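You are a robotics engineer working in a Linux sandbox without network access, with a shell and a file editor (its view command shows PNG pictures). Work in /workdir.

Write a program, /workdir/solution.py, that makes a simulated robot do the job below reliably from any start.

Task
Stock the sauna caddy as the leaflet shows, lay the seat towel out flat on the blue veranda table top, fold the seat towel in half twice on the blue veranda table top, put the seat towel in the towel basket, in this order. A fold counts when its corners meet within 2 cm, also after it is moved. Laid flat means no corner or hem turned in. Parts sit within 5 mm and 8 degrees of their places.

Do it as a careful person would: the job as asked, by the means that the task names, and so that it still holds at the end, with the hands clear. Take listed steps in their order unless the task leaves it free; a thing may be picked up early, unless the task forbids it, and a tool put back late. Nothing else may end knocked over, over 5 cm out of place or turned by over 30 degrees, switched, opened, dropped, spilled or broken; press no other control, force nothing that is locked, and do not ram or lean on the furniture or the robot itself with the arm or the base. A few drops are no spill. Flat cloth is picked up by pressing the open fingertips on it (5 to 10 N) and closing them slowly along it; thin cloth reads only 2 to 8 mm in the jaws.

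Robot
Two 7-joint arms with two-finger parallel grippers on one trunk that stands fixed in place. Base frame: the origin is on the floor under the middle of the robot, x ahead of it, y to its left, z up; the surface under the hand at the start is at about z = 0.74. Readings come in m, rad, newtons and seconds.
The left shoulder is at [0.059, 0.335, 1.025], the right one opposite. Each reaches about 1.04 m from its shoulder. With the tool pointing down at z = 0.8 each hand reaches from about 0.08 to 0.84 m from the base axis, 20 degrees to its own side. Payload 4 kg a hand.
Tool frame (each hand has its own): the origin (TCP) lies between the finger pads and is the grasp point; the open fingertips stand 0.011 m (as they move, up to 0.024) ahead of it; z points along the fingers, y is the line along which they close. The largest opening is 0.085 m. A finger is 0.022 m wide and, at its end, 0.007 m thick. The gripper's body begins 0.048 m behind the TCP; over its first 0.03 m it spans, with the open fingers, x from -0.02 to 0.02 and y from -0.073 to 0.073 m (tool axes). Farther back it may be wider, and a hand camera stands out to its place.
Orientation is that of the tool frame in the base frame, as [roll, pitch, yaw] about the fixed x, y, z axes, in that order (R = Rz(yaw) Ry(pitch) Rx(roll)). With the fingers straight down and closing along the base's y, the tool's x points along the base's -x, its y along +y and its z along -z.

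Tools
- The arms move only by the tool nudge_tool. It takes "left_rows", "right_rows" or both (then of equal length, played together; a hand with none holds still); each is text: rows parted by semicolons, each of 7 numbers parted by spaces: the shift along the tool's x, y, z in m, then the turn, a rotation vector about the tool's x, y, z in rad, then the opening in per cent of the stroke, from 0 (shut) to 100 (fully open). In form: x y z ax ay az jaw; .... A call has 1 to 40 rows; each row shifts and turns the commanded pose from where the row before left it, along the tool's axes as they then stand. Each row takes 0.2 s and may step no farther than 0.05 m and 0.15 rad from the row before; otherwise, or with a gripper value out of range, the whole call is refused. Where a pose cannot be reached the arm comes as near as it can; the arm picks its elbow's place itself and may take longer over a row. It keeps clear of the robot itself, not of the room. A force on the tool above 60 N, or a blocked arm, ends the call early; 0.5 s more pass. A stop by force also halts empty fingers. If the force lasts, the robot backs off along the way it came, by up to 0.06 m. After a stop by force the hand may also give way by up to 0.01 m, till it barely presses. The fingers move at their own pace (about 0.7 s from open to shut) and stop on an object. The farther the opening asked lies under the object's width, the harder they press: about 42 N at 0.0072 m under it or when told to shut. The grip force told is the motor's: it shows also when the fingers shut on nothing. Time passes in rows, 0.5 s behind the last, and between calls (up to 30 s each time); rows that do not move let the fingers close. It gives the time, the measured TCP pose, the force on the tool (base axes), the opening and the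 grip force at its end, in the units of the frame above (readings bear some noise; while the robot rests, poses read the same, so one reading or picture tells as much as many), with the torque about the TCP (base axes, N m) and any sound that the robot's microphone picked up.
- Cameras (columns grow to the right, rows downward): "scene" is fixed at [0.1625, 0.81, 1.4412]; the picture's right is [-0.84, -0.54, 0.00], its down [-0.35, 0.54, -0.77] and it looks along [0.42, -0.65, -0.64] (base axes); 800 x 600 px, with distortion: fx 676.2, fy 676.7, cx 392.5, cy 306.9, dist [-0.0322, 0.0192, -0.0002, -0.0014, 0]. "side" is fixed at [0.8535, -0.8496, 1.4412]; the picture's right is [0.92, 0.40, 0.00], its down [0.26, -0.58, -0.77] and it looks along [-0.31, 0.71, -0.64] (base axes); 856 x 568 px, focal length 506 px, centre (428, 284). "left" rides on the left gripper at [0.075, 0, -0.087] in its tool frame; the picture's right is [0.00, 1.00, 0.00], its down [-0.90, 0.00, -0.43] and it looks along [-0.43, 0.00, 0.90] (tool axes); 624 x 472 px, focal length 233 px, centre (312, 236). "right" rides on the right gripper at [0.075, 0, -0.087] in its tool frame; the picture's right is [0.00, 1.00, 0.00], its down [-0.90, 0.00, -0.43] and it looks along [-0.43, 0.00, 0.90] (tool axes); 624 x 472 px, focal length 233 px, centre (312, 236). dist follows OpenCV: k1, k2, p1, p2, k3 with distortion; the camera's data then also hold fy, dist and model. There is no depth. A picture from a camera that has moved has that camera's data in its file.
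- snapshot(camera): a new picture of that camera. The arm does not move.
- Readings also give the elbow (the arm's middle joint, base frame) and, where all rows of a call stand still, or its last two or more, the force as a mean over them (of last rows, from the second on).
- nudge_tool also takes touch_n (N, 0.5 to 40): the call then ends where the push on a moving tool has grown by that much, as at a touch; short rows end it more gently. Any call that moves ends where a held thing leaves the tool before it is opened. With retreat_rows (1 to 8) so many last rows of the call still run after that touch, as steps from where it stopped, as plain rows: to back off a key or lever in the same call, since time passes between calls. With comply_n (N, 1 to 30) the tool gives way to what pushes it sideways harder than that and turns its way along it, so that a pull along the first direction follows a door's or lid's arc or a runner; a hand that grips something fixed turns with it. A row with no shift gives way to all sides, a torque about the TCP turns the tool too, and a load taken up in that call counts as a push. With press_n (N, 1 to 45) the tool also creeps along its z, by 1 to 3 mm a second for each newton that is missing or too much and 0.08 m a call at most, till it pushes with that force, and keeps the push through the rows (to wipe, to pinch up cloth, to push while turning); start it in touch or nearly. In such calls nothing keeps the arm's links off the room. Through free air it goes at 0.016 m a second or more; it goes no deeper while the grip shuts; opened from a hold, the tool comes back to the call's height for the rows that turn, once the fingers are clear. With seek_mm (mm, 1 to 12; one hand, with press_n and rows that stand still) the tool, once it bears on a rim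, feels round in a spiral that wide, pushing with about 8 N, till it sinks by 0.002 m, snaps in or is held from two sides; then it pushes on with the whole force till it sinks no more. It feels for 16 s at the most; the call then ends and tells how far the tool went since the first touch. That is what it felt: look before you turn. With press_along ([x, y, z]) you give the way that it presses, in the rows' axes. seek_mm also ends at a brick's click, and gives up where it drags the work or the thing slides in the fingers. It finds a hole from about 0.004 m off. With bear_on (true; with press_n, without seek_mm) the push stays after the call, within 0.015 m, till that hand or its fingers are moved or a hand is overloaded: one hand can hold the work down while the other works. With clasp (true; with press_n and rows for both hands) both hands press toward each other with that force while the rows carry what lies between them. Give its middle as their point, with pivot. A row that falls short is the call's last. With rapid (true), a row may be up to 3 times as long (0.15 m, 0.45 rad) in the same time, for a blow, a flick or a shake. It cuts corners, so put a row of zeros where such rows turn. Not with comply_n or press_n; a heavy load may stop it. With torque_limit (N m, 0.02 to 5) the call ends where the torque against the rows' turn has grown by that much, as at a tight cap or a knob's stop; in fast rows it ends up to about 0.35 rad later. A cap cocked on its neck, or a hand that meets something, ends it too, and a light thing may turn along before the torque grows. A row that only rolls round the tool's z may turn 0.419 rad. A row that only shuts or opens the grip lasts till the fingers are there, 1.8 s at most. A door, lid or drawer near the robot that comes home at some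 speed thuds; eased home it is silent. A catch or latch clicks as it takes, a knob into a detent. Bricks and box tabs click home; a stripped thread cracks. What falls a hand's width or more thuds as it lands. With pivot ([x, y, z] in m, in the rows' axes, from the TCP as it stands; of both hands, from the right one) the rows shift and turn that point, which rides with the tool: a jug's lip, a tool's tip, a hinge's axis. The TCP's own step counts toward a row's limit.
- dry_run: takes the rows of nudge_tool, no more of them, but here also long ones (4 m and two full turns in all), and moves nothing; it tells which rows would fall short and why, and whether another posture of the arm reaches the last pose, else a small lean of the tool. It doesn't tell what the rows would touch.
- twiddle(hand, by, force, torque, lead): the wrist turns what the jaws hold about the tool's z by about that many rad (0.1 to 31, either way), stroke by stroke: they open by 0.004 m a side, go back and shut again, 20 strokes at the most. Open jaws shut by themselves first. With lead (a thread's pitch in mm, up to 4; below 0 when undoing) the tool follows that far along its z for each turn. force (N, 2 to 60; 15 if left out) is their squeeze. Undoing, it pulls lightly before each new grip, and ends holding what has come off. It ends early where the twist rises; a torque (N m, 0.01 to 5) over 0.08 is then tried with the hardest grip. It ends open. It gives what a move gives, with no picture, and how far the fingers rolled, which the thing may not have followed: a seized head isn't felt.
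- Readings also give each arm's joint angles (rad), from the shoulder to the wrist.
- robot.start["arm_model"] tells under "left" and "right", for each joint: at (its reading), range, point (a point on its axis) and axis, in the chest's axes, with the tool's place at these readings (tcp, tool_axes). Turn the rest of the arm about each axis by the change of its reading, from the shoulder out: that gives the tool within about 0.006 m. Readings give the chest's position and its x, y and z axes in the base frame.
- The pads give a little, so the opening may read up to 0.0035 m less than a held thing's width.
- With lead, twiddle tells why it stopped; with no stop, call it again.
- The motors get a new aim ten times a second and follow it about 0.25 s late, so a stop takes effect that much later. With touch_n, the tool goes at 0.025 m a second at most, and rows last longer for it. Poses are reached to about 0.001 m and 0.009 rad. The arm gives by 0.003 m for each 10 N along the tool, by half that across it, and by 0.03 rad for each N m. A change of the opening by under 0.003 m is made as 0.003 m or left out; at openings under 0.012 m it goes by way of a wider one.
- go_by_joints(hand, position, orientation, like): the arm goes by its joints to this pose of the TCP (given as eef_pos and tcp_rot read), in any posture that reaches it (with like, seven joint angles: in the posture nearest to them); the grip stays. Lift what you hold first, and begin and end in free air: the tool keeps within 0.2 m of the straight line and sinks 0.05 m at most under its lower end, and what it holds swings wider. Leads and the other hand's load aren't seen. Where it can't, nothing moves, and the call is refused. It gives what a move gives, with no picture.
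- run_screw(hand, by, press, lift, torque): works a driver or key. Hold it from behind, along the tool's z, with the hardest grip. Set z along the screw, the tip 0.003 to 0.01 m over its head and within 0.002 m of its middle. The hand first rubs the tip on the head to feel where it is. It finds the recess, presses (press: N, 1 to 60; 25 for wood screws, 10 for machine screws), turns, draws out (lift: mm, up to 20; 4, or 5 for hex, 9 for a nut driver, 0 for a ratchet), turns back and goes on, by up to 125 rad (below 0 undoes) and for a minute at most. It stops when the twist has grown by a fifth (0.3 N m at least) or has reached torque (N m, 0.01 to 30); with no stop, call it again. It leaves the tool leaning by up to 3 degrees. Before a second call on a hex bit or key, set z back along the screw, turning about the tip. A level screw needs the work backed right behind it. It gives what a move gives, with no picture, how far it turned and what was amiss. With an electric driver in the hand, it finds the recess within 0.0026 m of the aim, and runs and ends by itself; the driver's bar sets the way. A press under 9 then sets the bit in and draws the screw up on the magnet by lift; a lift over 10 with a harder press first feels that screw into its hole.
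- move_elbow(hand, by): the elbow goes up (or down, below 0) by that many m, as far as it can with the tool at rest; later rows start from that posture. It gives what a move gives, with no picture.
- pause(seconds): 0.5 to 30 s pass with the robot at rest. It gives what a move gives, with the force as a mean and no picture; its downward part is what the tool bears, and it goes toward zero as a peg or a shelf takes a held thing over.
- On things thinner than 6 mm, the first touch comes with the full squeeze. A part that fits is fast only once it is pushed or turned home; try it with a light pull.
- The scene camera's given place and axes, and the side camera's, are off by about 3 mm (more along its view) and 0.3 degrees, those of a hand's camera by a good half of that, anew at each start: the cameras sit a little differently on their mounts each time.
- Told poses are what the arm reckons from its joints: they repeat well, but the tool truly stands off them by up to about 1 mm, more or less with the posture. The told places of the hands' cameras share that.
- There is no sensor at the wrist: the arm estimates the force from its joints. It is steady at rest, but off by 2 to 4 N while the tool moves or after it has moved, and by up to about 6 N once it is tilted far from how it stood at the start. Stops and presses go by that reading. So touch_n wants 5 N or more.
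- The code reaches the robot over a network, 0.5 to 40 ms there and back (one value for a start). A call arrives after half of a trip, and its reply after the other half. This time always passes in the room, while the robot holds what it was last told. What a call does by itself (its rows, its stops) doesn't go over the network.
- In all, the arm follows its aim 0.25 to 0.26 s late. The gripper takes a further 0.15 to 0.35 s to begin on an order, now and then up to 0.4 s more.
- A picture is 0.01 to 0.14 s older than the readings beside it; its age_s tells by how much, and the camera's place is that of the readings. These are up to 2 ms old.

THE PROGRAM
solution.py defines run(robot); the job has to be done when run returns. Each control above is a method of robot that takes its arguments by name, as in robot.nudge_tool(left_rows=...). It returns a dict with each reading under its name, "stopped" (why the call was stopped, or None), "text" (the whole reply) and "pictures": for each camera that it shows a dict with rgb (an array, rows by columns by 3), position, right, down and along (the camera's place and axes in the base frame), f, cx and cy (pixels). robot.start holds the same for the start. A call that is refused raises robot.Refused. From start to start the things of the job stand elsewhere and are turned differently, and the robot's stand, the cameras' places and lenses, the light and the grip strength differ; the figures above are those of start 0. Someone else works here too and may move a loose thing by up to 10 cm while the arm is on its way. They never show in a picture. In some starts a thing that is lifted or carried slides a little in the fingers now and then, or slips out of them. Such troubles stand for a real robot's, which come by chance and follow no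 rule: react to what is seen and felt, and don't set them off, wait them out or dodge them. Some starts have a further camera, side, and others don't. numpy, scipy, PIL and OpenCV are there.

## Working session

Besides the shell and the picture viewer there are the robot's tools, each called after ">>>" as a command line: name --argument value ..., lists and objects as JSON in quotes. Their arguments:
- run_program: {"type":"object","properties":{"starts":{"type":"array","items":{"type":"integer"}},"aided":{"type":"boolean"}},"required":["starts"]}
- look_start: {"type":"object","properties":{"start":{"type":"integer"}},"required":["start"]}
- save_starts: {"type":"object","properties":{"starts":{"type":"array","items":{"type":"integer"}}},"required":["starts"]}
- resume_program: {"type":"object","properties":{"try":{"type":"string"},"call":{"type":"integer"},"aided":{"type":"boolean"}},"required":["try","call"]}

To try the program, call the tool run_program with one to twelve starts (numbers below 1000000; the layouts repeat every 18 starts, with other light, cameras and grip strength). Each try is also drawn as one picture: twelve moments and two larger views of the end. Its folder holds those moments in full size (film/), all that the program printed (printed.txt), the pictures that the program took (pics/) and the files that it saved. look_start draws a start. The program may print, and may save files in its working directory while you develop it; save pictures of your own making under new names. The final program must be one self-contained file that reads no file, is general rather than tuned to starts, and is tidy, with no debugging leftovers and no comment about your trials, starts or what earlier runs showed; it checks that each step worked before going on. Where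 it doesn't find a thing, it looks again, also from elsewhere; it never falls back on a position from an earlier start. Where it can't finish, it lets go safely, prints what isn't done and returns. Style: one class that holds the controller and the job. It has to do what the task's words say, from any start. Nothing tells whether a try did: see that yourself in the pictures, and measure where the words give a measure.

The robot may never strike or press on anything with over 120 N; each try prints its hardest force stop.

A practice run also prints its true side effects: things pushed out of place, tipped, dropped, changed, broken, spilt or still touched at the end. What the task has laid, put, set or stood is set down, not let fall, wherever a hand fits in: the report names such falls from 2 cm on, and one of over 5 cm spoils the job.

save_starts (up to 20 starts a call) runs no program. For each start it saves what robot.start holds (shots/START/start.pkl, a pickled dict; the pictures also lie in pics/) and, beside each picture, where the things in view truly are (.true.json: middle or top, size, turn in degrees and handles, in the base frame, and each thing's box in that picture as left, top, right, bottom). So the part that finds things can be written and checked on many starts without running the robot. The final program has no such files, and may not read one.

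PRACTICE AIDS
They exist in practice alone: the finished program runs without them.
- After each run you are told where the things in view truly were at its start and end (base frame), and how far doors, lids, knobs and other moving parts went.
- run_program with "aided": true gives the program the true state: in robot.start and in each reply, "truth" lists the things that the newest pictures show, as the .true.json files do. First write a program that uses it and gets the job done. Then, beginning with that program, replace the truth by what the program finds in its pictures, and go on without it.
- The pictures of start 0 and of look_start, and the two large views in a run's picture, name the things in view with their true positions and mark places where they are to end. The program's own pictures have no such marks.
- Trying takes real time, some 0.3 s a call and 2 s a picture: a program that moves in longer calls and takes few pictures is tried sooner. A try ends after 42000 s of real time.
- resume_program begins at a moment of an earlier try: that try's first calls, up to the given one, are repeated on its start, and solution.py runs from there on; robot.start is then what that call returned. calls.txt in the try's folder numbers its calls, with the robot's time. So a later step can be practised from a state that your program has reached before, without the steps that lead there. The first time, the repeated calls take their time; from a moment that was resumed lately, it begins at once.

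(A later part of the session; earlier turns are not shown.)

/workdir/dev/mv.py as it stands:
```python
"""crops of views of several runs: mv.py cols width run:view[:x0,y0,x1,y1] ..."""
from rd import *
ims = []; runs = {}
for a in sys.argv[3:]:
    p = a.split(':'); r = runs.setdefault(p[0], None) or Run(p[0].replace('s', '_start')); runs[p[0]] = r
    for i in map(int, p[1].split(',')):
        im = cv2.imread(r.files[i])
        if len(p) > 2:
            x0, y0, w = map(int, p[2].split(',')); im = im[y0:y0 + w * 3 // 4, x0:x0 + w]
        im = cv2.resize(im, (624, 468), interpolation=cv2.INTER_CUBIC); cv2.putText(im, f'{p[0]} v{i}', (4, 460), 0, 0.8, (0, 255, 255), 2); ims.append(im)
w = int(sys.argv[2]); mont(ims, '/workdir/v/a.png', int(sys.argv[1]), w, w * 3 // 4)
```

```bash
cd /workdir; sed -n 1215,1380p dev/core.py; cat dev/once.py; cat dev/whole.py; cat dev/devjob.py
```

```text
            axes = tool_axes(pose)
            tips = raised(place, TABLE + lift + np.abs(axes[2, :2]) @ (0.011, gap / 2 + 0.005))
            pose = Pose(*(tips - tip_reach(gap) * axes[:, 2]), *pose[3:])
            clear = other is None or cdist([wrist(pose)], forearm(OTHER[hand], other)).min() > 0.115
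            if clear and self.spare_reach(hand, pose) > 0.012:
                break
        return pose

    def nearest_yaw(self, hand, place, way):
        """The yaw nearest to the hand's own in which its fingers close along a way."""
        yaws = [self.wrist_yaw(hand, place, bearing(way) + turn) for turn in (np.pi / 2, -np.pi / 2)]
        return sorted(yaws, key=lambda choice: abs(choice[0] - self.goal[hand].yaw) + 10 * (choice[1] < 0))[0][0]

    def fits(self, hand, pose):
        """Whether a hand reaches a pose and has room there."""
        posts = self.obstacles(None)
        posts = posts[np.linalg.norm(posts[:, :2] - pose[:2], axis=1) < 0.2]
        return self.spare_reach(hand, pose) > 0.01 and self.clearance(pose, box_points(hand_boxes(pose.gap), 0.02), posts) > 0.004

    def apart(self, *poses):
        """The least distance between the hands in two poses."""
        one, other = (pose[:3] + box_points(hand_boxes(pose.gap), 0.025) @ tool_axes(pose).T for pose in poses)
        return cdist(one, other).min()

    def park(self, *hands):
        """Take empty hands up and out of the way."""
        paths = {}
        for hand in hands:
            now = self.goal[hand]
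            paths[hand] = [now if now.z > 0.88 else self.leaning(hand, now[:2], 0.13, now.yaw, now.gap),
                           self.park_pose(hand)._replace(gap=STROKE)]
        arrived = self.move(paths)
        for hand in hands:
            if not arrived or np.abs(np.subtract(self.state[hand + "_joint angles"], POSTURE)[[0, 2, 4]]).max() > 0.9:
                self.note("HOME", hand, self.state[hand + "_joint angles"])
                self.home(hand)

    def hands_at(self, hold, gap):
        """Both hands' poses in a hold. Close together they lean apart, and the nearer one gives way to the other."""
        line = heading(hold.angle)
        places = {hand: hold[:2] + SIDE[hand] * hold.span / 2 * line for hand in SIDE}
        far, near = sorted(SIDE, key=lambda hand: -places[hand][0])
        splay, tilt, inward = 2.5 * (0.17 - hold.span), hold.tilt * forward(hold), SIDE[near] * line
        spots = {hand: (places[hand], hold.lift + SIDE[hand] * hold.cant / 2, hold.angle + self.twist[hand], gap) for hand in SIDE}
        poses = {far: self.leaning(far, *spots[far], tilt + max(splay, hold.splay) * inward)}
        splay = max(2 * splay - tool_axes(poses[far])[:2, 2] @ inward, hold.splay)
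        poses[near] = self.leaning(near, *spots[near], tilt - splay * inward, poses[far])
        return {hand: poses[hand] for hand in SIDE}

    def carry(self, *holds, gap=0.0, pace=0.04, **options):
        """Lead both hands together through some holds. Returns whether they arrived."""
        steps = []
        for hold in holds:
            change = np.subtract(hold, self.hold)
            count = int(np.ceil(max((np.linalg.norm(change[:3]) + abs(change[4]) / 2) / pace, abs(change[3]) / 0.1, 1)))
            steps += [self.hands_at(Hold(*(self.hold + change * (k + 1) / count)), gap) for k in range(count)]
            self.hold = hold
        if self.move({hand: [step[hand] for step in steps] for hand in SIDE}, **options):
            return True
        astray = max(np.linalg.norm(self.tool(hand)[0] - pose[:3]) for hand, pose in steps[-1].items())
        return not self.state["stopped"] and astray < 0.06 and self.move({hand: [pose] for hand, pose in steps[-1].items()}, **options)

    def fingertips(self, hand):
        """Where a hand's shut fingertips are, as x, y and height over the table."""
        place, axes = self.tool(hand)
        return place + tip_reach(0) * axes[:, 2] - TABLE * UP

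    def measure_hold(self):
        """Take the hold from where the shut fingertips are."""
        self.hold = hold_between(*map(self.fingertips, SIDE))

    def grips(self, *hands):
        return all(self.goal[hand].gap == 0 and 0.0007 < self.width(hand) < 0.014 for hand in hands)

    def pinch(self, poses, drift=(0.0, 0.0), most=STROKE):
        """Close the fingertips slowly along the cloth and ease it off the table. Returns whether all hands have cloth.

        With a drift, the hands move that way as they close, so that the fingers on that side stand still."""
        closing = {}
        for hand, pose in poses.items():
            self.go(hand, pose._replace(z=pose.z - 0.006), touch_n=6)
            self.note("touch", hand, np.round(pose, 3), round(self.tool(hand)[0][2] - pose.z, 4))
            gaps = np.linspace(pose.gap, 0.0, 1 + round(pose.gap / 0.0056))
            late = np.r_[gaps[0], gaps[:-1]]  # the fingers follow a row behind the arm
            sag = np.abs(tool_axes(pose)[2, 1:]) @ [late / 2, [tip_reach(gap) for gap in late]]
            levels = self.tool(hand)[0][2] - 0.0035 + 0.8 * (sag - sag[0])
            places = pose[:2] + np.outer(pose.gap - late, drift) / 2 + np.outer(np.arange(len(gaps)) % 2, 0.001 * heading(pose.yaw))
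            closing[hand] = [Pose(*place, z, *pose[3:6], gap) for place, z, gap in zip(places, levels, gaps)]
        self.move(closing, rest=3, stroking=True)
        self.note("shut", [(self.width(hand), self.state[hand + "_ft_force"]) for hand in poses])
        if max(map(self.width, poses)) > most:
            self.peek(*poses)
            return False
        self.move({hand: [path[-1]._replace(z=path[-1].z + rise) for rise in np.geomspace(0.0015, 0.02, 9)]
                   for hand, path in closing.items()}, rest=1)
        self.note("eased", [self.width(hand) for hand in poses])
        self.peek(*poses)
        return self.grips(*poses)

    def drop(self, *hands):
        """Open the fingers where they are and leave."""
        self.move({hand: [self.goal[hand]._replace(z=self.goal[hand].z + 0.001, gap=0.03)] for hand in hands}, rest=3)
        self.park(*hands)

    def pinch_tip(self, hand, tip, inward):
        """Pinch the cloth just inside a tip of its outline, and deeper in if that fails."""
        for depth in (0.02, 0.035, 0.06):
            place = tip + depth * inward
            pose = self.leaning(hand, place, 0.0, self.nearest_yaw(hand, place, inward), 0.04)
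            if self.fits(hand, pose) and pose.x > self.front + 0.015 and self.apart(pose, self.goal[OTHER[hand]]) > 0.03:
                above = self.leaning(hand, place, 0.14, pose.yaw, pose.gap)
                if self.go(hand, above, pose._replace(z=pose.z + 0.04)) and self.pinch({hand: pose}):
                    return True
                self.set_gap(hand, 0.04, rest=2)
                self.go(hand, above)
        return False

    def choose_twist(self, holds, gap):
        """Turn each hand's camera inward or outward, so that both have room in some holds. Returns whether they do."""
        options = {hand: [] for hand in SIDE}
        for halves in range(-1, 4):
            self.twist = {hand: SIDE[hand] * np.pi * halves for hand in SIDE}
            for hand in SIDE:
                poses = [self.hands_at(hold, gap)[hand] for hold in holds]
                strain = max(abs(pose.yaw - hold.angle - self.twist[hand]) for pose, hold in zip(poses, holds))
                if strain < 0.5 and all(self.fits(hand, pose) for pose in poses):
                    options[hand].append((self.twist[hand], 0.05 * strain + 0.0005 * halves, poses))
        best = -np.inf
        for (left, left_cost, left_poses), (right, right_cost, right_poses) in product(*options.values()):
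            apart = min(0.05, *map(self.apart, left_poses, right_poses))
            if apart > 0.02 and apart - left_cost - right_cost > best:
                best, self.twist = apart - left_cost - right_cost, {"left": left, "right": right}
        return best > -np.inf

    def plan_lay(self, grip, gap, end, way, length, sweep):
        """The holds that lift cloth till a length hangs free, draw it down along a way to an end and sweep on from there.

        Away from the robot it is drawn up over the table's edge, which combs its free hem out.
        Returns None where the hands have no room."""
        if way[0] > 0.5:
            high = Hold(max(self.front - 0.04, CROSSBAR + 0.016), end.y, length + 0.05, end.angle, grip.span)
            down = [high._replace(lift=length - 0.065), high._replace(x=self.front + 0.02, lift=length - 0.06),
                    high._replace(x=self.front + 0.45 * length, lift=0.72 * length)]
        else:
            high = Hold(*(end[:2] - (length + 0.035) * way), length + 0.05, end.angle, grip.span)
            down = [high._replace(lift=length + 0.012), shifted(high, 0.05 * way)._replace(lift=length - 0.012)]
        plan = Lay(grip, [Hold(*(2 * np.array(grip[:2]) + high[:2]) / 3, high.lift, grip.angle, grip.span), high],
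                   down + [shifted(end, -0.02 * way, 0.022), end], [shifted(end, ahead * way)._replace(lift=lift) for ahead, lift in sweep])
        if grip.x - grip.span / 2 * abs(np.cos(grip.angle)) > self.front + 0.012 and self.choose_twist([grip, *plan.up, *plan.down, *plan.off], gap):
            return plan
        self.note("no room", np.round(grip, 3), np.round(end, 3))
        return None

    def approach(self, hold, gap):
        """Bring both open hands over a hold. Returns whether they got there."""
        self.park(*SIDE)
        self.hold = READY
        ready = self.move({hand: [pose] for hand, pose in self.hands_at(self.hold, gap).items()})
        ready = ready and self.carry(hold._replace(lift=0.14), gap=gap)
        self.hold = hold._replace(lift=0.02)
        return ready

    def pinch_pair(self, hold, gap, most=0.009):
        """Pinch the cloth at both places of a hold, whose tilt pins it under the forward or the rear fingers.

        Returns whether both jaws have cloth."""
"""whole job with logs, one round only"""
from whole import *
core.LAST_ROUND = 0; core.PATIENCE = 1100
"""whole job with logs"""
from ex import *
import os
class W(R):
    LIMIT = 4200; INS = 0.03; PIN0 = 0.05; SPLAY = 0.3; LOW = 0.009
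    STOPS = ()
    def stepwise(s, paths, **k):
        cuts = [0, *s.STOPS, 99]
        for a, b in zip(cuts, cuts[1:]):
            s.move({h: p[a:b] for h, p in paths.items()}, **k)
            if b < 99: s.true_corners('step %d' % b); s.note([(s.width(h), s.state[h + '_ft_force']) for h in paths]); s.peek(*paths)
    def inspect(s, tag):
        c = s.true_corners(tag)
        if tag != 'flat':
            d = cdist(c, c) + np.eye(4)
            s.note('==', tag, spread(c) if tag != 'half' else np.sort(np.round(1000 * d.min(1)))[::2])
        s.note('AT', tag, s.robot.n)
def main(j):
    j.work(); j.note('DONE', j.done)
run = guard(main, W)
import sys, pickle, time, json, traceback
sys.path.insert(0, '/workdir/dev')
from core import *
import core
np.set_printoptions(suppress=True, linewidth=200, precision=4)
NAMES = {'first can': 'berry cordial can', 'second can': 'berry cordial can', 'green bottle': 'green scent bottle', 'brown bottle': 'brown scent bottle',
         'grey bottle': 'grey scent bottle', 'balm pot': 'foot balm pot', 'soap': 'round yellow soap', 'brush': 'round bath brush'}

def watchdog(limit):
    """Ends a practice try that takes too long."""
    import threading, os, signal, faulthandler
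    def late(*a): raise TimeoutError('watchdog')
    try:
        signal.signal(signal.SIGALRM, late); signal.alarm(int(limit))
    except ValueError:
        pass
    t = threading.Timer(limit + 120, lambda: os._exit(3)); t.daemon = True; t.start()

class Spy:
    """Logs every call of the robot."""
    def __init__(s, robot):
        s._r = robot; s.start = robot.start; s.Refused = robot.Refused; s.n = 0; s.truth = robot.start.get('truth'); s.t = robot.start.get('t', 0)
        s.f = open('log.txt', 'w', buffering=1); s.t0 = time.time()
    def __getattr__(s, name):
        fn = getattr(s._r, name)
        def call(**kw):
            r = fn(**kw); s.n += 1
            if r.get('truth') and (name == 'snapshot' or not s.truth): s.truth = r['truth']
            s.t = r.get('t', s.t)
            if r.get('stopped') and 'as much as was asked' not in r['stopped']: print(f'  [{s.n}] STOP', r['stopped'][:200], file=s.f)
            for l in r['text'].split('\n'):
                if name != 'dry_run' and any(k in l for k in ('out of reach', 'sound', 'heard', 'thud', 'click')): print(f'  [{s.n}] !!', l[:200], file=s.f)
            return r
        return call

class Dev(SaunaJob):
    LIMIT = 3300
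    def __init__(s, robot):
        s.views = []; watchdog(s.LIMIT)
        super().__init__(Spy(robot))
    def note(s, *a):
        print(f'[{s.robot.n} v{len(s.views) - 1} t{s.robot.t:.0f} r{time.time() - s.robot.t0:.0f}]', *a, file=s.robot.f)
    def look(s, hand):
        v = super().look(hand)
        s.views.append(dict(hand=hand, tool=v['tool'], gap=s.width(hand), truth=s.robot.truth, mount=s.mount[hand].copy(), n=s.robot.n, goal=dict(s.goal),
                            tools={h: s.tool(h) for h in SIDE}, by=sys._getframe(1).f_code.co_name))
        v['index'] = len(s.views) - 1; s.save()
        return v
    def save(s):
        pickle.dump(s.views, open('views.pkl', 'wb'))
    def things(s, name):
        return [t for t in s.robot.truth if t['name'] == name] if s.robot.truth else []
```

```bash
cd /workdir; awk '/STEP fold 1/{p=1} p' runs/152_start136/log.txt | cut -c1-260 | head -50; echo; echo ======; awk '/STEP stow/{p=1} p' runs/152_start142/log.txt | cut -c1-260 | head -60
```

```text
[269 v67 t488 r1214] STEP fold 1
[269 v67 t488 r1214] seen [[622.0, -100.0], [656.0, 331.0], [323.0, 361.0], [291.0, -72.0]]
[274 v67 t498 r1222] level left -0.0007
[275 v67 t500 r1226] level right -0.0012
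[277 v67 t501 r1232] C pulled [[262, 302, 0], [268, -121, 14], [594, -133, 7], [596, 296, 0]] 0.755
[280 v69 t510 r1252] scooped [0.0009, 0.002] None
[281 v69 t510 r1253] C scooped [[286, 290, 32], [287, -110, 26], [593, -135, 6], [595, 295, 0]] 0.778
[283 v71 t510 r1255] aim [[590.0, -137.0], [593.0, 294.0], [258.0, 300.0], [258.0, -134.0]] [0.289  0.083  0.02   1.5708 0.3748 0.32   0.     0.    ]
[286 v73 t516 r1278] raw [0.5 0.5]
[287 v73 t516 r1279] C over [[528, 291, 68], [530, -123, 82], [597, -134, 7], [594, 293, 0]] 0.836
[287 v73 t516 r1279] slip [[1.0, 1.0], [3.0, 1.0]] spare [0.5 0.5] free [146. 145.]
  [288] STOP stopped in row 4 (left hand): the held thing left the tool; the commanded pose is now the measured one
[290 v73 t525 r1302] HOME left [-0.878, 0.691, -1.881, 1.522, 0.672, 1.81, 2.03]
[295 v73 t539 r1334] DONE 2

======
[355 v87 t637 r1591] STEP stow
[358 v88 t642 r1594] basket now [-1. -2. -1.] 0.88
[361 v88 t648 r1601] level right -0.0007
[365 v89 t662 r1638] T round open 0.26 top 0.756 [[0.278, -0.084, 0.75], [0.283, -0.086, 0.748], [0.278, -0.083, 0.748], [0.286, -0.084, 0.75]]
[366 v89 t662 r1639] C moved [[278, -84, 9], [283, -86, 7], [278, -83, 7], [286, -84, 9]] 0.756
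[366 v89 t662 r1639] == moved 8
[366 v89 t662 r1639] AT moved 366
[366 v89 t662 r1639] sheet [3. 5. 5. 3.] stray 3.7 area 1.058
[366 v89 t662 r1639] mismatch 0.34374999999999767
[366 v89 t662 r1639] seen [[283.0, -83.0], [498.0, -75.0], [492.0, 89.0], [277.0, 82.0]]
[371 v89 t680 r1652] level left -0.0076
[372 v89 t682 r1658] level right -0.005
[374 v89 t684 r1666] C pulled [[205, -83, 8], [210, -85, 6], [204, -81, 2], [213, -84, 9]] 0.756
[377 v91 t690 r1692] scooped [0.0023, 0.0053] None
[378 v91 t690 r1693] C scooped [[246, -77, 26], [237, -81, 47], [236, -78, 45], [251, -81, 16]] 0.788
[383 v93 t696 r1715] level left -0.0072
[384 v93 t698 r1722] level right -0.0049
[386 v93 t700 r1733] C pulled [[207, -79, 16], [201, -85, 7], [197, -80, 0], [222, -85, 21]] 0.762
[389 v95 t706 r1760] scooped [0.0023, 0.0072] None
[390 v95 t706 r1761] C scooped [[252, -84, 13], [244, -77, 24], [240, -83, 26], [252, -85, 12]] 0.783
[395 v97 t711 r1782] level left -0.0047
[396 v97 t713 r1790] level right -0.0062
[398 v97 t715 r1801] C pulled [[245, -88, 23], [203, -75, 12], [202, -82, -21], [245, -83, 16]] 0.77
[401 v99 t721 r1827] scooped [0.0, 0.0091] None
[402 v99 t721 r1828] C scooped [[251, -89, 14], [238, -64, 52], [242, -85, 7], [253, -90, 10]] 0.793
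[407 v101 t725 r1844] chewed right 0.0076
[412 v102 t737 r1859] DONE 3
```

```bash
cd /workdir; awk '/STEP fold 1/{p=1} p' runs/152_start130/log.txt | cut -c1-240 | grep -v "level\|peek" | head -70; cat dev/ex.py | head -60
```

```text
[395 v83 t800 r2315] STEP fold 1
[395 v83 t800 r2315] seen [[332.0, 248.0], [351.0, -172.0], [682.0, -150.0], [662.0, 280.0]]
[403 v83 t814 r2333] C pulled [[592, 264, 0], [591, -161, 0], [260, -164, 12], [261, 245, -6]] 0.754
[406 v85 t823 r2354] scooped [0.0019, 0.0019] None
[407 v85 t823 r2355] C scooped [[578, 268, 0], [591, -160, 0], [288, -166, 30], [280, 212, 53]] 0.794
[409 v87 t823 r2357] aim [[261.0, 248.0], [261.0, -172.0], [593.0, -166.0], [592.0, 265.0]] [0.292  0.0381 0.02   1.5708 0.3608 0.32   0.     0.    ]
[412 v89 t828 r2382] raw [ 1.5 -0.5]
[413 v89 t828 r2383] C over [[590, 266, 0], [589, -156, 0], [530, -169, 77], [530, 251, 108]] 0.849
[413 v89 t828 r2383] slip [[-1.0, -0.0], [-1.0, -0.0]] spare [ 1.5 -0.5] free [145. 145.]
[414 v89 t830 r2396] lean 1.0 [0.0019, 0.0019] [ 0.5732  0.0486  0.0114  1.5721  0.3788 -0.55    0.3    -0.    ]
[415 v89 t830 r2398] C down [[594, 267, 0], [591, -156, 0], [578, -167, 14], [590, 251, 41]] 0.783
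[420 v91 t834 r2418] C let right [[594, 267, 0], [591, -157, 0], [591, -165, 3], [590, 251, 41]] 0.783
[423 v91 t836 r2428] C let left [[594, 268, 0], [591, -157, 0], [591, -165, 3], [605, 252, 15]] 0.758
[427 v93 t842 r2432] HOME left [-0.878, 0.698, -1.89, 1.52, 0.679, 1.813, 2.033]
[430 v94 t848 r2436] T round open 0.5 top 0.758 [[0.594, 0.268, 0.741], [0.591, -0.157, 0.741], [0.591, -0.165, 0.744], [0.605, 0.252, 0.756]]
[431 v94 t848 r2437] C half [[594, 268, 0], [591, -157, 0], [591, -165, 3], [605, 252, 15]] 0.758
[431 v94 t848 r2437] == half [ 9. 25.]
[431 v94 t848 r2437] AT half 431
[431 v94 t848 r2437] sheet [1. 0. 8. 4.] stray 10.5 area 1.038
[431 v94 t848 r2437] STEP turn 0.0
[442 v95 t877 r2494] T round open 0.52 top 0.758 [[0.28, 0.074, 0.741], [0.711, 0.08, 0.741], [0.717, 0.081, 0.743], [0.297, 0.086, 0.757]]
[442 v95 t877 r2494] sheet [6. 4. 6. 1.] stray 8.8 area 1.036
[443 v95 t877 r2495] C half [[280, 74, 0], [711, 80, 0], [717, 81, 2], [297, 86, 16]] 0.758
[443 v95 t877 r2495] == half [ 6. 26.]
[443 v95 t877 r2495] AT half 443
[443 v95 t877 r2495] STEP fold 2
[443 v95 t877 r2495] seen [[286.0, -82.0], [716.0, -82.0], [716.0, 83.0], [286.0, 83.0]]
[451 v95 t899 r2524] C pulled [[255, 74, -3], [688, 79, 0], [695, 79, 2], [272, 84, 17]] 0.758
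[454 v97 t905 r2545] scooped [0.0027, 0.0027] None
[455 v97 t905 r2546] C scooped [[283, 73, 34], [687, 79, 0], [693, 79, 2], [287, 84, 26]] 0.781
[457 v99 t905 r2548] aim [[259.0, -82.0], [689.0, -82.0], [689.0, 83.0], [259.0, 83.0]] [0.292  0.0008 0.02   1.5708 0.123  0.39   0.     0.    ]
[460 v101 t910 r2577] raw [-0.  1.]
[461 v101 t910 r2578] C over [[604, 77, 112], [687, 79, 0], [693, 79, 2], [605, 86, 100]] 0.858
[461 v101 t910 r2578] slip [[4.0, -7.0], [9.0, -7.0]] spare [1.2 1.2] free [184. 184.]
[462 v101 t912 r2590] lean 1.0 [0.0027, 0.0027] [ 0.6677 -0.0058  0.0138  1.6011  0.1292 -0.55    0.3     0.    ]
[463 v101 t912 r2591] C down [[670, 70, 31], [687, 78, 0], [692, 79, 0], [669, 79, 18]] 0.78
[468 v103 t916 r2610] C let right [[671, 74, 28], [686, 84, 0], [691, 85, 1], [669, 83, 15]] 0.778
[471 v103 t918 r2621] C let left [[686, 75, 8], [685, 85, 0], [690, 87, 0], [684, 82, 5]] 0.762
[475 v105 t929 r2628] HOME right [-1.016, 0.332, -1.477, 1.536, 0.323, 1.567, 2.485]
[478 v106 t934 r2633] T round open 0.26 top 0.762 [[0.686, 0.075, 0.749], [0.685, 0.085, 0.741], [0.69, 0.087, 0.741], [0.684, 0.082, 0.746]]
[479 v106 t934 r2634] C quarter [[686, 75, 8], [685, 85, 0], [690, 87, 0], [684, 82, 5]] 0.762
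[479 v106 t934 r2634] == quarter 14
[479 v106 t934 r2634] AT quarter 479
[479 v106 t934 r2634] sheet [ 2.  5. -1.  6.] stray 3.8 area 1.053
[479 v106 t934 r2634] STEP stow
[482 v107 t939 r2638] basket now [ 2. -1. -1.] 0.88
[489 v108 t962 r2712] T round open 0.27 top 0.76 [[0.324, -0.075, 0.75], [0.324, -0.086, 0.741], [0.319, -0.087, 0.741], [0.325, -0.083, 0.746]]
[490 v108 t962 r2713] C moved [[324, -75, 9], [324, -86, 0], [319, -87, 0], [325, -83, 5]] 0.76
[490 v108 t962 r2713] == moved 15
[490 v108 t962 r2713] AT moved 490
[490 v108 t962 r2714] sheet [5. 6. 2. 5.] stray 3.3 area 1.065
[490 v108 t962 r2714] mismatch 0.2556390348982737
[490 v108 t962 r2714] seen [[322.0, -88.0], [537.0, -82.0], [533.0, 83.0], [318.0, 77.0]]
[498 v108 t984 r2763] C pulled [[256, -73, 9], [259, -85, -7], [252, -87, -2], [258, -82, 3]] 0.76
[501 v110 t990 r2807] scooped [0.0065, 0.0043] None
[502 v110 t990 r2808] C scooped [[291, -69, 22], [290, -77, 15], [279, -87, 42], [282, -81, 41]] 0.783
[506 v112 t998 r2874] C hung [[582, -472, 249], [576, -480, 245], [574, -487, 275], [578, -482, 271]] 1.02
[510 v114 t1002 r2920] C down [[403, -419, 21], [399, -426, 15], [387, -434, 43], [392, -429, 41]] 0.784
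[515 v116 t1005 r2939] C let left [[403, -419, 21], [399, -426, 15], [387, -434, 43], [392, -430, 41]] 0.784
[518 v116 t1008 r2953] C let right [[400, -425, 14], [386, -426, 5], [366, -432, 15], [373, -425, 19]] 0.778
[525 v119 t1021 r2964] T round open 0.26 top 0.778 [[0.4, -0.425, 0.755], [0.386, -0.426, 0.746], [0.366, -0.432, 0.756], [0.373, -0.425, 0.76]]
[526 v119 t1021 r2966] C stowed [[400, -425, 14], [386, -426, 5], [366, -432, 15], [373, -425, 19]] 0.778
[526 v119 t1021 r2966] == stowed 34
[526 v119 t1021 r2966] AT stowed 526
[526 v119 t1021 r2966] sheet [ 2.  6.  4. 10.] stray 9.4 area 1.073
[526 v119 t1021 r2966] mismatch 1.531249999999997
[526 v119 t1021 r2966] inside [[-104.0, -86.0], [117.0, 93.0]]
[527 v119 t1023 r2967] DONE 3
from res import *
def counter():
    import fcntl
    with open('/workdir/dev/count.txt', 'r+') as f:
        fcntl.flock(f, fcntl.LOCK_EX); k = int(f.read()); f.seek(0); f.truncate(); f.write(str(k + 1)); f.flush()
    return k
def squeeze(j, poses, final, depth=0.0035, drift=(0.0, 0.0), touch=True):
    """press and close to a final gap"""
    closing = {}
    for hand, pose in poses.items():
        if touch: j.go(hand, pose._replace(z=pose.z - 0.008), touch_n=6)
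        level = j.tool(hand)[0][2] - depth if touch else pose.z
        gaps = np.linspace(pose.gap, final, 2 + int((pose.gap - final) / 0.0055))
        sag = np.array([tip_reach(g) for g in gaps]); levels = level + 0.85 * np.r_[0, sag[:-1] - sag[0]]
        shut = np.r_[0, pose.gap - gaps[:-1]]
        closing[hand] = [pose._replace(x=pose.x + 0.001 * (k % 2) + drift[0] * d, y=pose.y + drift[1] * d, z=z, gap=gap) for k, (z, gap, d) in enumerate(zip(levels, gaps, shut))]
    j.move(closing, rest=3)
    j.note('squeeze', round(final, 3), [(j.width(h), j.state[h + '_ft_force'][2]) for h in poses])
    return {h: p[-1] for h, p in closing.items()}
def ease(j, last, top=0.02):
    j.move({h: [p._replace(z=p.z + rise) for rise in np.geomspace(0.0015, top, 9)] for h, p in last.items()}, rest=1)
    j.note('eased', [j.width(h) for h in last])
def pressed(j, poses, final, force=7, drift=0.0):
    """touch, then close under a steady push"""
    for hand, pose in poses.items(): j.go(hand, pose._replace(z=pose.z - 0.008), touch_n=6)
    gap = next(iter(poses.values())).gap
    gaps = np.r_[np.linspace(gap, final, 2 + int((gap - final) / 0.007)), final, final]
    j.state = j.robot.nudge_tool(**{h + '_rows': '; '.join(f'{0.001 * (-1) ** k} 0 0 0 0 0 {100 * g / STROKE:.1f}' for k, g in enumerate(gaps)) for h in poses}, press_n=force)
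    j.note('pressed', final, [(j.width(h), j.state[h + '_ft_force'][2]) for h in poses])
    for h in poses: j.resync(h); j.goal[h] = j.goal[h]._replace(gap=final)
    return {h: j.goal[h] for h in poses}
def leaned(j, hold, gap, lean):
    """hands at a hold, leaning toward -y about the fingertips"""
    out = {}
    for h, p in j.hands_at(hold, gap).items():
        q = p._replace(roll=lean * np.sign(np.cos(p.yaw))); shift = tip_reach(gap) * (tool_axes(p)[:, 2] - tool_axes(q)[:, 2])
        out[h] = Pose(*(q[:3] + shift + (gap / 2 + 0.007) * abs(np.sin(lean)) * UP), *q[3:])
    return out
def along(j, steps, **k):
    P = [leaned(j, *s) for s in steps]; j.hold = steps[-1][0]
    return j.move({h: [p[h] for p in P] for h in SIDE}, **k)
def tilted_at(j, hold, gap, tilt):
    """hands at a hold with the fingers pointing a little along the horizontal vector tilt (its length is the angle)"""
    out = {}
    for h, p in j.hands_at(hold, gap).items():
        a = np.linalg.norm(tilt); axes = Rotation.from_rotvec(np.cross(-UP, raised(tilt, 0.0))).as_matrix() @ tool_axes(p)
        yaw, pitch, roll = Rotation.from_matrix(axes * [-1, 1, -1]).as_euler('ZYX')
        low = lambda A: np.abs(A[2, :2]) @ (0.011, gap / 2 + 0.007)
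        shift = tip_reach(gap) * (tool_axes(p)[:, 2] - axes[:, 2]) + (low(axes) - low(tool_axes(p))) * UP
        out[h] = Pose(*(p[:3] + shift), p.yaw + wrap(yaw - p.yaw), -pitch, roll, gap)
    return out
def path(j, steps, **k):
    P = [tilted_at(j, *s) for s in steps]; j.hold = steps[-1][0]
    return j.move({h: [p[h] for p in P] for h in SIDE}, **k)
def spread(c):
    return int(1000 * cdist(c, c).max())
def quarter(j, tag):
    corners = j.lies_as(j.see_towel(j.site, 1.0), np.array(TOWEL) / 2, 0.06, 0.07); j.note('==', tag, spread(j.true_corners(tag))); return corners
def edge_pinch(j, a, b, inward, d, tilt, inset=0.014, beyond=0.012, depth=0.0035):
    """a: right end, b: left end"""
```

```bash
cd /workdir; for d in runs/152_start* runs/150_start*; do echo "== $d"; awk '/STEP stow/{p=1} p' $d/log.txt | grep -E "C (moved|scooped|hung|down|stowed)|scooped \[0" | head -6 | sed 's/^\[[^]]*\] //' | cut -c1-120; done
```

```text
== runs/152_start126
C moved [[436, -90, 4], [424, -86, 2], [423, -85, 3], [426, -87, 4]] 0.756
scooped [0.0032, 0.0075] None
C scooped [[387, -80, 28], [380, -81, 35], [380, -80, 37], [381, -83, 37]] 0.778
C hung [[709, -493, 259], [706, -494, 269], [707, -493, 270], [708, -496, 269]] 1.014
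C down [[522, -494, 28], [516, -496, 36], [517, -494, 38], [518, -498, 37]] 0.779
C stowed [[512, -503, 11], [492, -502, 5], [493, -500, 7], [497, -502, 8]] 0.764
== runs/152_start128
C moved [[266, -80, 4], [273, -79, 1], [273, -76, 0], [278, -85, 6]] 0.755
scooped [0.004, 0.004] None
C scooped [[235, -77, 46], [237, -78, 36], [237, -77, 35], [237, -82, 41]] 0.787
C hung [[630, -490, 277], [629, -491, 268], [629, -490, 267], [631, -495, 272]] 1.021
C down [[434, -481, 46], [437, -480, 36], [436, -479, 35], [436, -485, 41]] 0.787
C stowed [[408, -480, 11], [412, -480, 8], [409, -478, 8], [418, -486, 11]] 0.762
== runs/152_start129
C moved [[329, -86, 9], [327, -83, 0], [324, -85, 1], [329, -81, 3]] 0.757
scooped [0.0052, 0.0044] None
C scooped [[285, -86, 42], [285, -83, 36], [284, -83, 41], [285, -81, 41]] 0.783
C hung [[580, -358, 275], [577, -356, 270], [578, -355, 275], [579, -354, 274]] 1.016
C down [[390, -359, 42], [388, -356, 36], [388, -356, 42], [389, -354, 41]] 0.783
C stowed [[369, -360, 14], [362, -358, 5], [360, -358, 6], [368, -356, 9]] 0.763
== runs/152_start130
C moved [[324, -75, 9], [324, -86, 0], [319, -87, 0], [325, -83, 5]] 0.76
scooped [0.0065, 0.0043] None
C scooped [[291, -69, 22], [290, -77, 15], [279, -87, 42], [282, -81, 41]] 0.783
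C hung [[582, -472, 249], [576, -480, 245], [574, -487, 275], [578, -482, 271]] 1.02
C down [[403, -419, 21], [399, -426, 15], [387, -434, 43], [392, -429, 41]] 0.784
C stowed [[400, -425, 14], [386, -426, 5], [366, -432, 15], [373, -425, 19]] 0.778
== runs/152_start132
C moved [[270, -79, 9], [272, -84, 0], [267, -86, 1], [272, -84, 7]] 0.759
scooped [0.004, 0.006] None
C scooped [[227, -70, 61], [236, -77, 23], [233, -82, 32], [226, -71, 56]] 0.802
C hung [[671, -431, 293], [670, -437, 254], [670, -443, 264], [670, -432, 289]] 1.034
C down [[472, -466, 61], [484, -470, 23], [481, -476, 32], [472, -467, 56]] 0.802
C stowed [[443, -473, 19], [449, -476, 5], [448, -480, 8], [446, -476, 17]] 0.762
== runs/152_start133
C moved [[273, -83, 1], [272, -78, 2], [270, -80, 0], [281, -80, 4]] 0.755
scooped [0.0041, 0.0036] None
C scooped [[238, -79, 35], [237, -73, 36], [236, -76, 36], [242, -72, 25]] 0.787
C hung [[629, -459, 263], [628, -453, 266], [628, -457, 266], [629, -452, 254]] 1.026
C down [[437, -470, 35], [436, -463, 36], [435, -467, 36], [441, -462, 25]] 0.787
C stowed [[419, -476, 7], [413, -472, 7], [410, -473, 5], [430, -476, 10]] 0.764
== runs/152_start136
== runs/152_start138
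C moved [[268, -83, 5], [272, -78, 0], [265, -76, 1], [271, -86, 0]] 0.761
scooped [0.0038, 0.0046] None
C scooped [[227, -74, 51], [232, -77, 26], [227, -61, 44], [226, -77, 45]] 0.792
C hung [[625, -437, 282], [624, -440, 257], [620, -425, 275], [624, -441, 277]] 1.023
C down [[433, -481, 52], [440, -482, 28], [430, -467, 46], [433, -485, 46]] 0.793
C stowed [[417, -492, 16], [421, -486, 11], [407, -480, 18], [418, -491, 9]] 0.766
== runs/152_start140
C moved [[313, -84, 4], [315, -82, 1], [311, -78, 0], [326, -89, 5]] 0.756
scooped [0.004, 0.0045] None
C scooped [[279, -75, 42], [277, -71, 41], [284, -79, 24], [278, -74, 47]] 0.788
C hung [[695, -360, 272], [694, -356, 271], [693, -366, 254], [696, -358, 276]] 1.017
C down [[503, -356, 43], [501, -351, 42], [507, -359, 25], [502, -355, 48]] 0.789
C stowed [[482, -363, 13], [479, -361, 9], [476, -360, 5], [482, -363, 14]] 0.762
== runs/152_start141
C moved [[419, -85, 4], [422, -79, 2], [425, -78, 0], [436, -87, 8]] 0.757
scooped [0.0051, 0.0045] None
C scooped [[381, -82, 45], [382, -78, 39], [385, -80, 31], [386, -86, 35]] 0.786
C hung [[699, -489, 277], [699, -485, 271], [698, -489, 263], [700, -494, 266]] 1.022
C down [[503, -471, 46], [504, -467, 40], [506, -470, 33], [507, -475, 35]] 0.787
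C stowed [[479, -473, 7], [478, -467, 7], [481, -469, 6], [493, -478, 13]] 0.765
== runs/152_start142
C moved [[278, -84, 9], [283, -86, 7], [278, -83, 7], [286, -84, 9]] 0.756
scooped [0.0023, 0.0053] None
C scooped [[246, -77, 26], [237, -81, 47], [236, -78, 45], [251, -81, 16]] 0.788
scooped [0.0023, 0.0072] None
C scooped [[252, -84, 13], [244, -77, 24], [240, -83, 26], [252, -85, 12]] 0.783
scooped [0.0, 0.0091] None
== runs/152_start143
C moved [[331, -85, 8], [321, -82, 2], [319, -83, 4], [323, -82, 5]] 0.756
scooped [0.0041, 0.0041] None
C scooped [[282, -82, 39], [280, -79, 38], [279, -79, 42], [280, -79, 42]] 0.783
C hung [[611, -319, 268], [608, -318, 269], [609, -318, 272], [610, -317, 272]] 1.016
C down [[424, -371, 39], [421, -370, 38], [421, -370, 42], [422, -370, 42]] 0.783
C stowed [[408, -379, 13], [398, -379, 7], [397, -379, 9], [402, -378, 10]] 0.761
== runs/150_start0
C moved [[427, -82, 7], [422, -85, 0], [423, -87, 2], [418, -77, 3]] 0.759
scooped [0.0031, 0.0043] None
C scooped [[380, -75, 38], [379, -82, 33], [379, -83, 34], [378, -72, 41]] 0.782
scooped [0.0028, 0.0031] None
C scooped [[433, -70, 7], [374, -77, 44], [375, -81, 45], [408, -76, 15]] 0.786
scooped [0.0087, 0.0071] None
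== runs/150_start101
C moved [[325, -80, 7], [323, -87, 5], [321, -86, 0], [325, -71, 7]] 0.756
scooped [0.004, 0.004] None
C scooped [[281, -75, 40], [281, -82, 39], [280, -83, 38], [282, -66, 41]] 0.782
C hung [[617, -538, 273], [614, -544, 272], [613, -544, 273], [622, -530, 273]] 1.016
C down [[438, -466, 41], [435, -472, 39], [434, -471, 40], [442, -458, 43]] 0.784
C stowed [[416, -458, 10], [412, -465, 9], [410, -464, 5], [420, -454, 12]] 0.76
== runs/150_start105
C moved [[427, -79, 6], [425, -85, 1], [427, -84, 6], [423, -76, 4]] 0.757
scooped [0.0041, 0.0041] None
C scooped [[381, -75, 41], [381, -84, 34], [382, -83, 35], [380, -74, 41]] 0.783
C hung [[700, -483, 274], [697, -492, 270], [698, -491, 270], [699, -481, 274]] 1.019
C down [[504, -467, 42], [502, -476, 36], [503, -475, 37], [503, -465, 43]] 0.784
C stowed [[482, -465, 14], [479, -474, 6], [480, -472, 10], [479, -463, 9]] 0.762
== runs/150_start109
C moved [[374, -82, 9], [379, -85, 5], [376, -81, 5], [373, -81, 8]] 0.757
scooped [0.0039, 0.0039] None
C scooped [[328, -79, 46], [331, -84, 34], [330, -79, 39], [327, -78, 45]] 0.79
C hung [[729, -513, 280], [728, -519, 269], [728, -513, 274], [728, -512, 280]] 1.022
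C down [[541, -523, 46], [542, -528, 35], [541, -523, 40], [540, -522, 45]] 0.79
C stowed [[521, -529, 13], [521, -534, 10], [518, -530, 10], [520, -530, 12]] 0.76
== runs/150_start114
C moved [[271, -87, 0], [272, -72, 10], [269, -82, 7], [272, -87, 1]] 0.758
scooped [0.0044, 0.0056] None
C scooped [[230, -66, 46], [232, -59, 52], [230, -71, 52], [230, -76, 49]] 0.793
C hung [[667, -426, 279], [669, -418, 284], [670, -431, 285], [670, -435, 281]] 1.026
C down [[474, -460, 46], [475, -453, 52], [475, -466, 52], [477, -471, 48]] 0.793
C stowed [[448, -475, 14], [452, -461, 27], [449, -472, 23], [450, -477, 15]] 0.768
== runs/150_start118
== runs/150_start121
C moved [[328, -86, 0], [327, -77, 12], [324, -74, 3], [326, -84, 1]] 0.755
scooped [0.0099, 0.0041] None
C scooped [[282, -84, 36], [282, -71, 44], [281, -71, 42], [281, -81, 41]] 0.785
C hung [[554, -474, 272], [557, -460, 278], [556, -460, 277], [555, -470, 276]] 1.026
C down [[363, -475, 36], [363, -463, 44], [363, -462, 43], [362, -472, 41]] 0.785
C stowed [[339, -477, 8], [343, -466, 21], [339, -465, 10], [338, -475, 9]] 0.762
== runs/150_start122
== runs/150_start4
C moved [[318, -74, 23], [320, -83, 2], [323, -81, 0], [361, -70, 41]] 0.782
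scooped [0.0012, 0.0027] None
C scooped [[280, -151, 43], [303, 216, 4], [594, 257, 4], [588, -164, 14]] 0.784
C down [[587, -168, 30], [570, 215, 6], [589, 252, 3], [589, -165, 18]] 0.777
== runs/150_start92
C moved [[272, -88, 1], [265, -76, 4], [274, -78, 5], [276, -84, 0]] 0.755
scooped [0.0058, 0.0043] None
C scooped [[234, -84, 42], [232, -69, 52], [234, -72, 49], [234, -84, 39]] 0.793
C hung [[629, -497, 273], [631, -481, 282], [632, -484, 278], [628, -496, 271]] 1.023
C down [[431, -485, 42], [430, -471, 52], [432, -474, 49], [431, -484, 39]] 0.793
C stowed [[404, -484, 6], [402, -472, 9], [407, -474, 11], [407, -486, 5]] 0.761
== runs/150_start93
== runs/150_start99
C moved [[369, -84, 9], [384, -86, 4], [379, -83, 5], [371, -81, 6]] 0.759
scooped [0.004, 0.004] None
C scooped [[323, -77, 54], [331, -84, 33], [330, -80, 39], [325, -77, 49]] 0.795
C hung [[623, -423, 286], [620, -432, 266], [621, -428, 270], [622, -423, 281]] 1.027
C down [[424, -418, 56], [428, -425, 35], [427, -421, 40], [424, -418, 51]] 0.797
C stowed [[393, -418, 16], [390, -424, 8], [392, -417, 8], [395, -417, 10]] 0.766
```

```bash
cd /workdir; python3 dev/mv.py 2 620 152s142:90,91,92,93 && echo ok
```

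```text
ok
```

View /workdir/v/a.png

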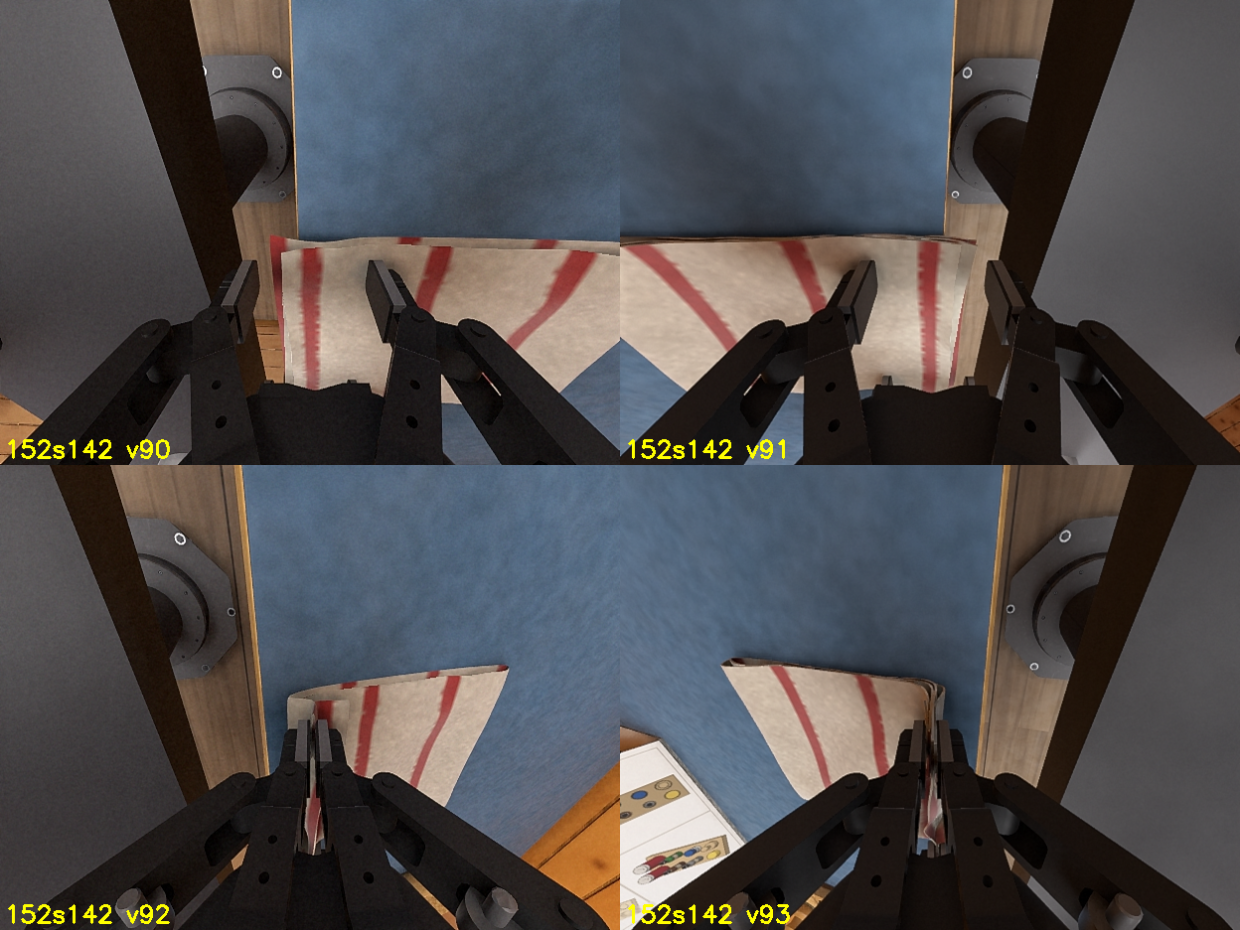

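```bash
cd /workdir; cat dev/mv.py; ls runs/152_start142/pics | sed -n 88,100p; cat > dev/zoom.py <<'E'
"""zoom.py cols 152s142:92,93 ... : the fingertips, enlarged"""
import sys, glob, cv2, numpy as np
cols = int(sys.argv[1]); tiles = []
for a in sys.argv[2:]:
    r, vs = a.split(':'); n, s = r.split('s')
    fs = sorted(f for f in glob.glob(f'/workdir/runs/{n}_start{s}/pics/*.png'))
    for v in vs.split(','):
        im = cv2.imread(fs[int(v)])[190:330, 222:402]
        im = cv2.resize(im, None, fx=1400 / cols / 180, fy=1400 / cols / 180, interpolation=cv2.INTER_CUBIC)
        cv2.putText(im, f'{r} v{v}', (4, 18), 0, 0.6, (0, 255, 255), 2); tiles.append(im)
while len(tiles) % cols: tiles.append(0 * tiles[0])
cv2.imwrite('/workdir/v/a.png', np.vstack([np.hstack(tiles[i:i + cols]) for i in range(0, len(tiles), cols)]))
E
```

```text
"""crops of views of several runs: mv.py cols width run:view[:x0,y0,x1,y1] ..."""
from rd import *
ims = []; runs = {}
for a in sys.argv[3:]:
    p = a.split(':'); r = runs.setdefault(p[0], None) or Run(p[0].replace('s', '_start')); runs[p[0]] = r
    for i in map(int, p[1].split(',')):
        im = cv2.imread(r.files[i])
        if len(p) > 2:
            x0, y0, w = map(int, p[2].split(',')); im = im[y0:y0 + w * 3 // 4, x0:x0 + w]
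        im = cv2.resize(im, (624, 468), interpolation=cv2.INTER_CUBIC); cv2.putText(im, f'{p[0]} v{i}', (4, 460), 0, 0.8, (0, 255, 255), 2); ims.append(im)
w = int(sys.argv[2]); mont(ims, '/workdir/v/a.png', int(sys.argv[1]), w, w * 3 // 4)
164_left.png
168_right.json
168_right.png
170_right.json
170_right.png
174_left.json
174_left.png
182_left.json
182_left.png
188_right.json
188_right.png
193_right.json
193_right.png
```

```bash
cd /workdir; rm dev/zoom.py; python3 dev/mv.py 3 460 152s142:92,93:232,190,160 152s130:113,114:232,190,160 152s132:0 >/dev/null; grep -n "scooped \[0" runs/152_start1{26,33,32,38,41}/log.txt | cut -c1-100; python3 dev/mv.py 2 620 152s142:92,93:232,190,160 152s130:113,114:232,190,160
```

```text
runs/152_start126/log.txt:193:[417 v94 t829 r1925] scooped [0.002, 0.002] None
runs/152_start126/log.txt:221:[464 v106 t908 r2092] scooped [0.0023, 0.0029] None
runs/152_start126/log.txt:254:[514 v119 t1008 r2297] scooped [0.0032, 0.0075] None
runs/152_start133/log.txt:116:[230 v54 t408 r1071] scooped [0.0015, 0.0015] None
runs/152_start133/log.txt:149:[283 v68 t496 r1265] scooped [0.0024, 0.0024] None
runs/152_start133/log.txt:177:[329 v81 t575 r1415] scooped [0.0041, 0.0036] None
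runs/152_start132/log.txt:139:[317 v77 t609 r1367] scooped [0.0081, 0.0016] None
runs/152_start132/log.txt:145:[333 v82 t629 r1409] scooped [0.0023, 0.0016] None
runs/152_start132/log.txt:178:[386 v96 t717 r1566] scooped [0.0023, 0.0023] None
runs/152_start132/log.txt:206:[432 v109 t797 r1746] scooped [0.004, 0.006] None
runs/152_start138/log.txt:110:[244 v60 t412 r1106] scooped [0.0021, 0.0084] None
runs/152_start138/log.txt:116:[260 v65 t431 r1170] scooped [0.0018, 0.0021] None
runs/152_start138/log.txt:145:[308 v77 t509 r1331] scooped [0.0024, 0.0024] None
runs/152_start138/log.txt:176:[358 v92 t592 r1517] scooped [0.0038, 0.0046] None
runs/152_start141/log.txt:139:[266 v59 t490 r1369] scooped [0.0021, 0.0021] None
runs/152_start141/log.txt:169:[315 v71 t577 r1509] scooped [0.0024, 0.0024] None
runs/152_start141/log.txt:202:[366 v84 t678 r1682] scooped [0.0051, 0.0045] None
```

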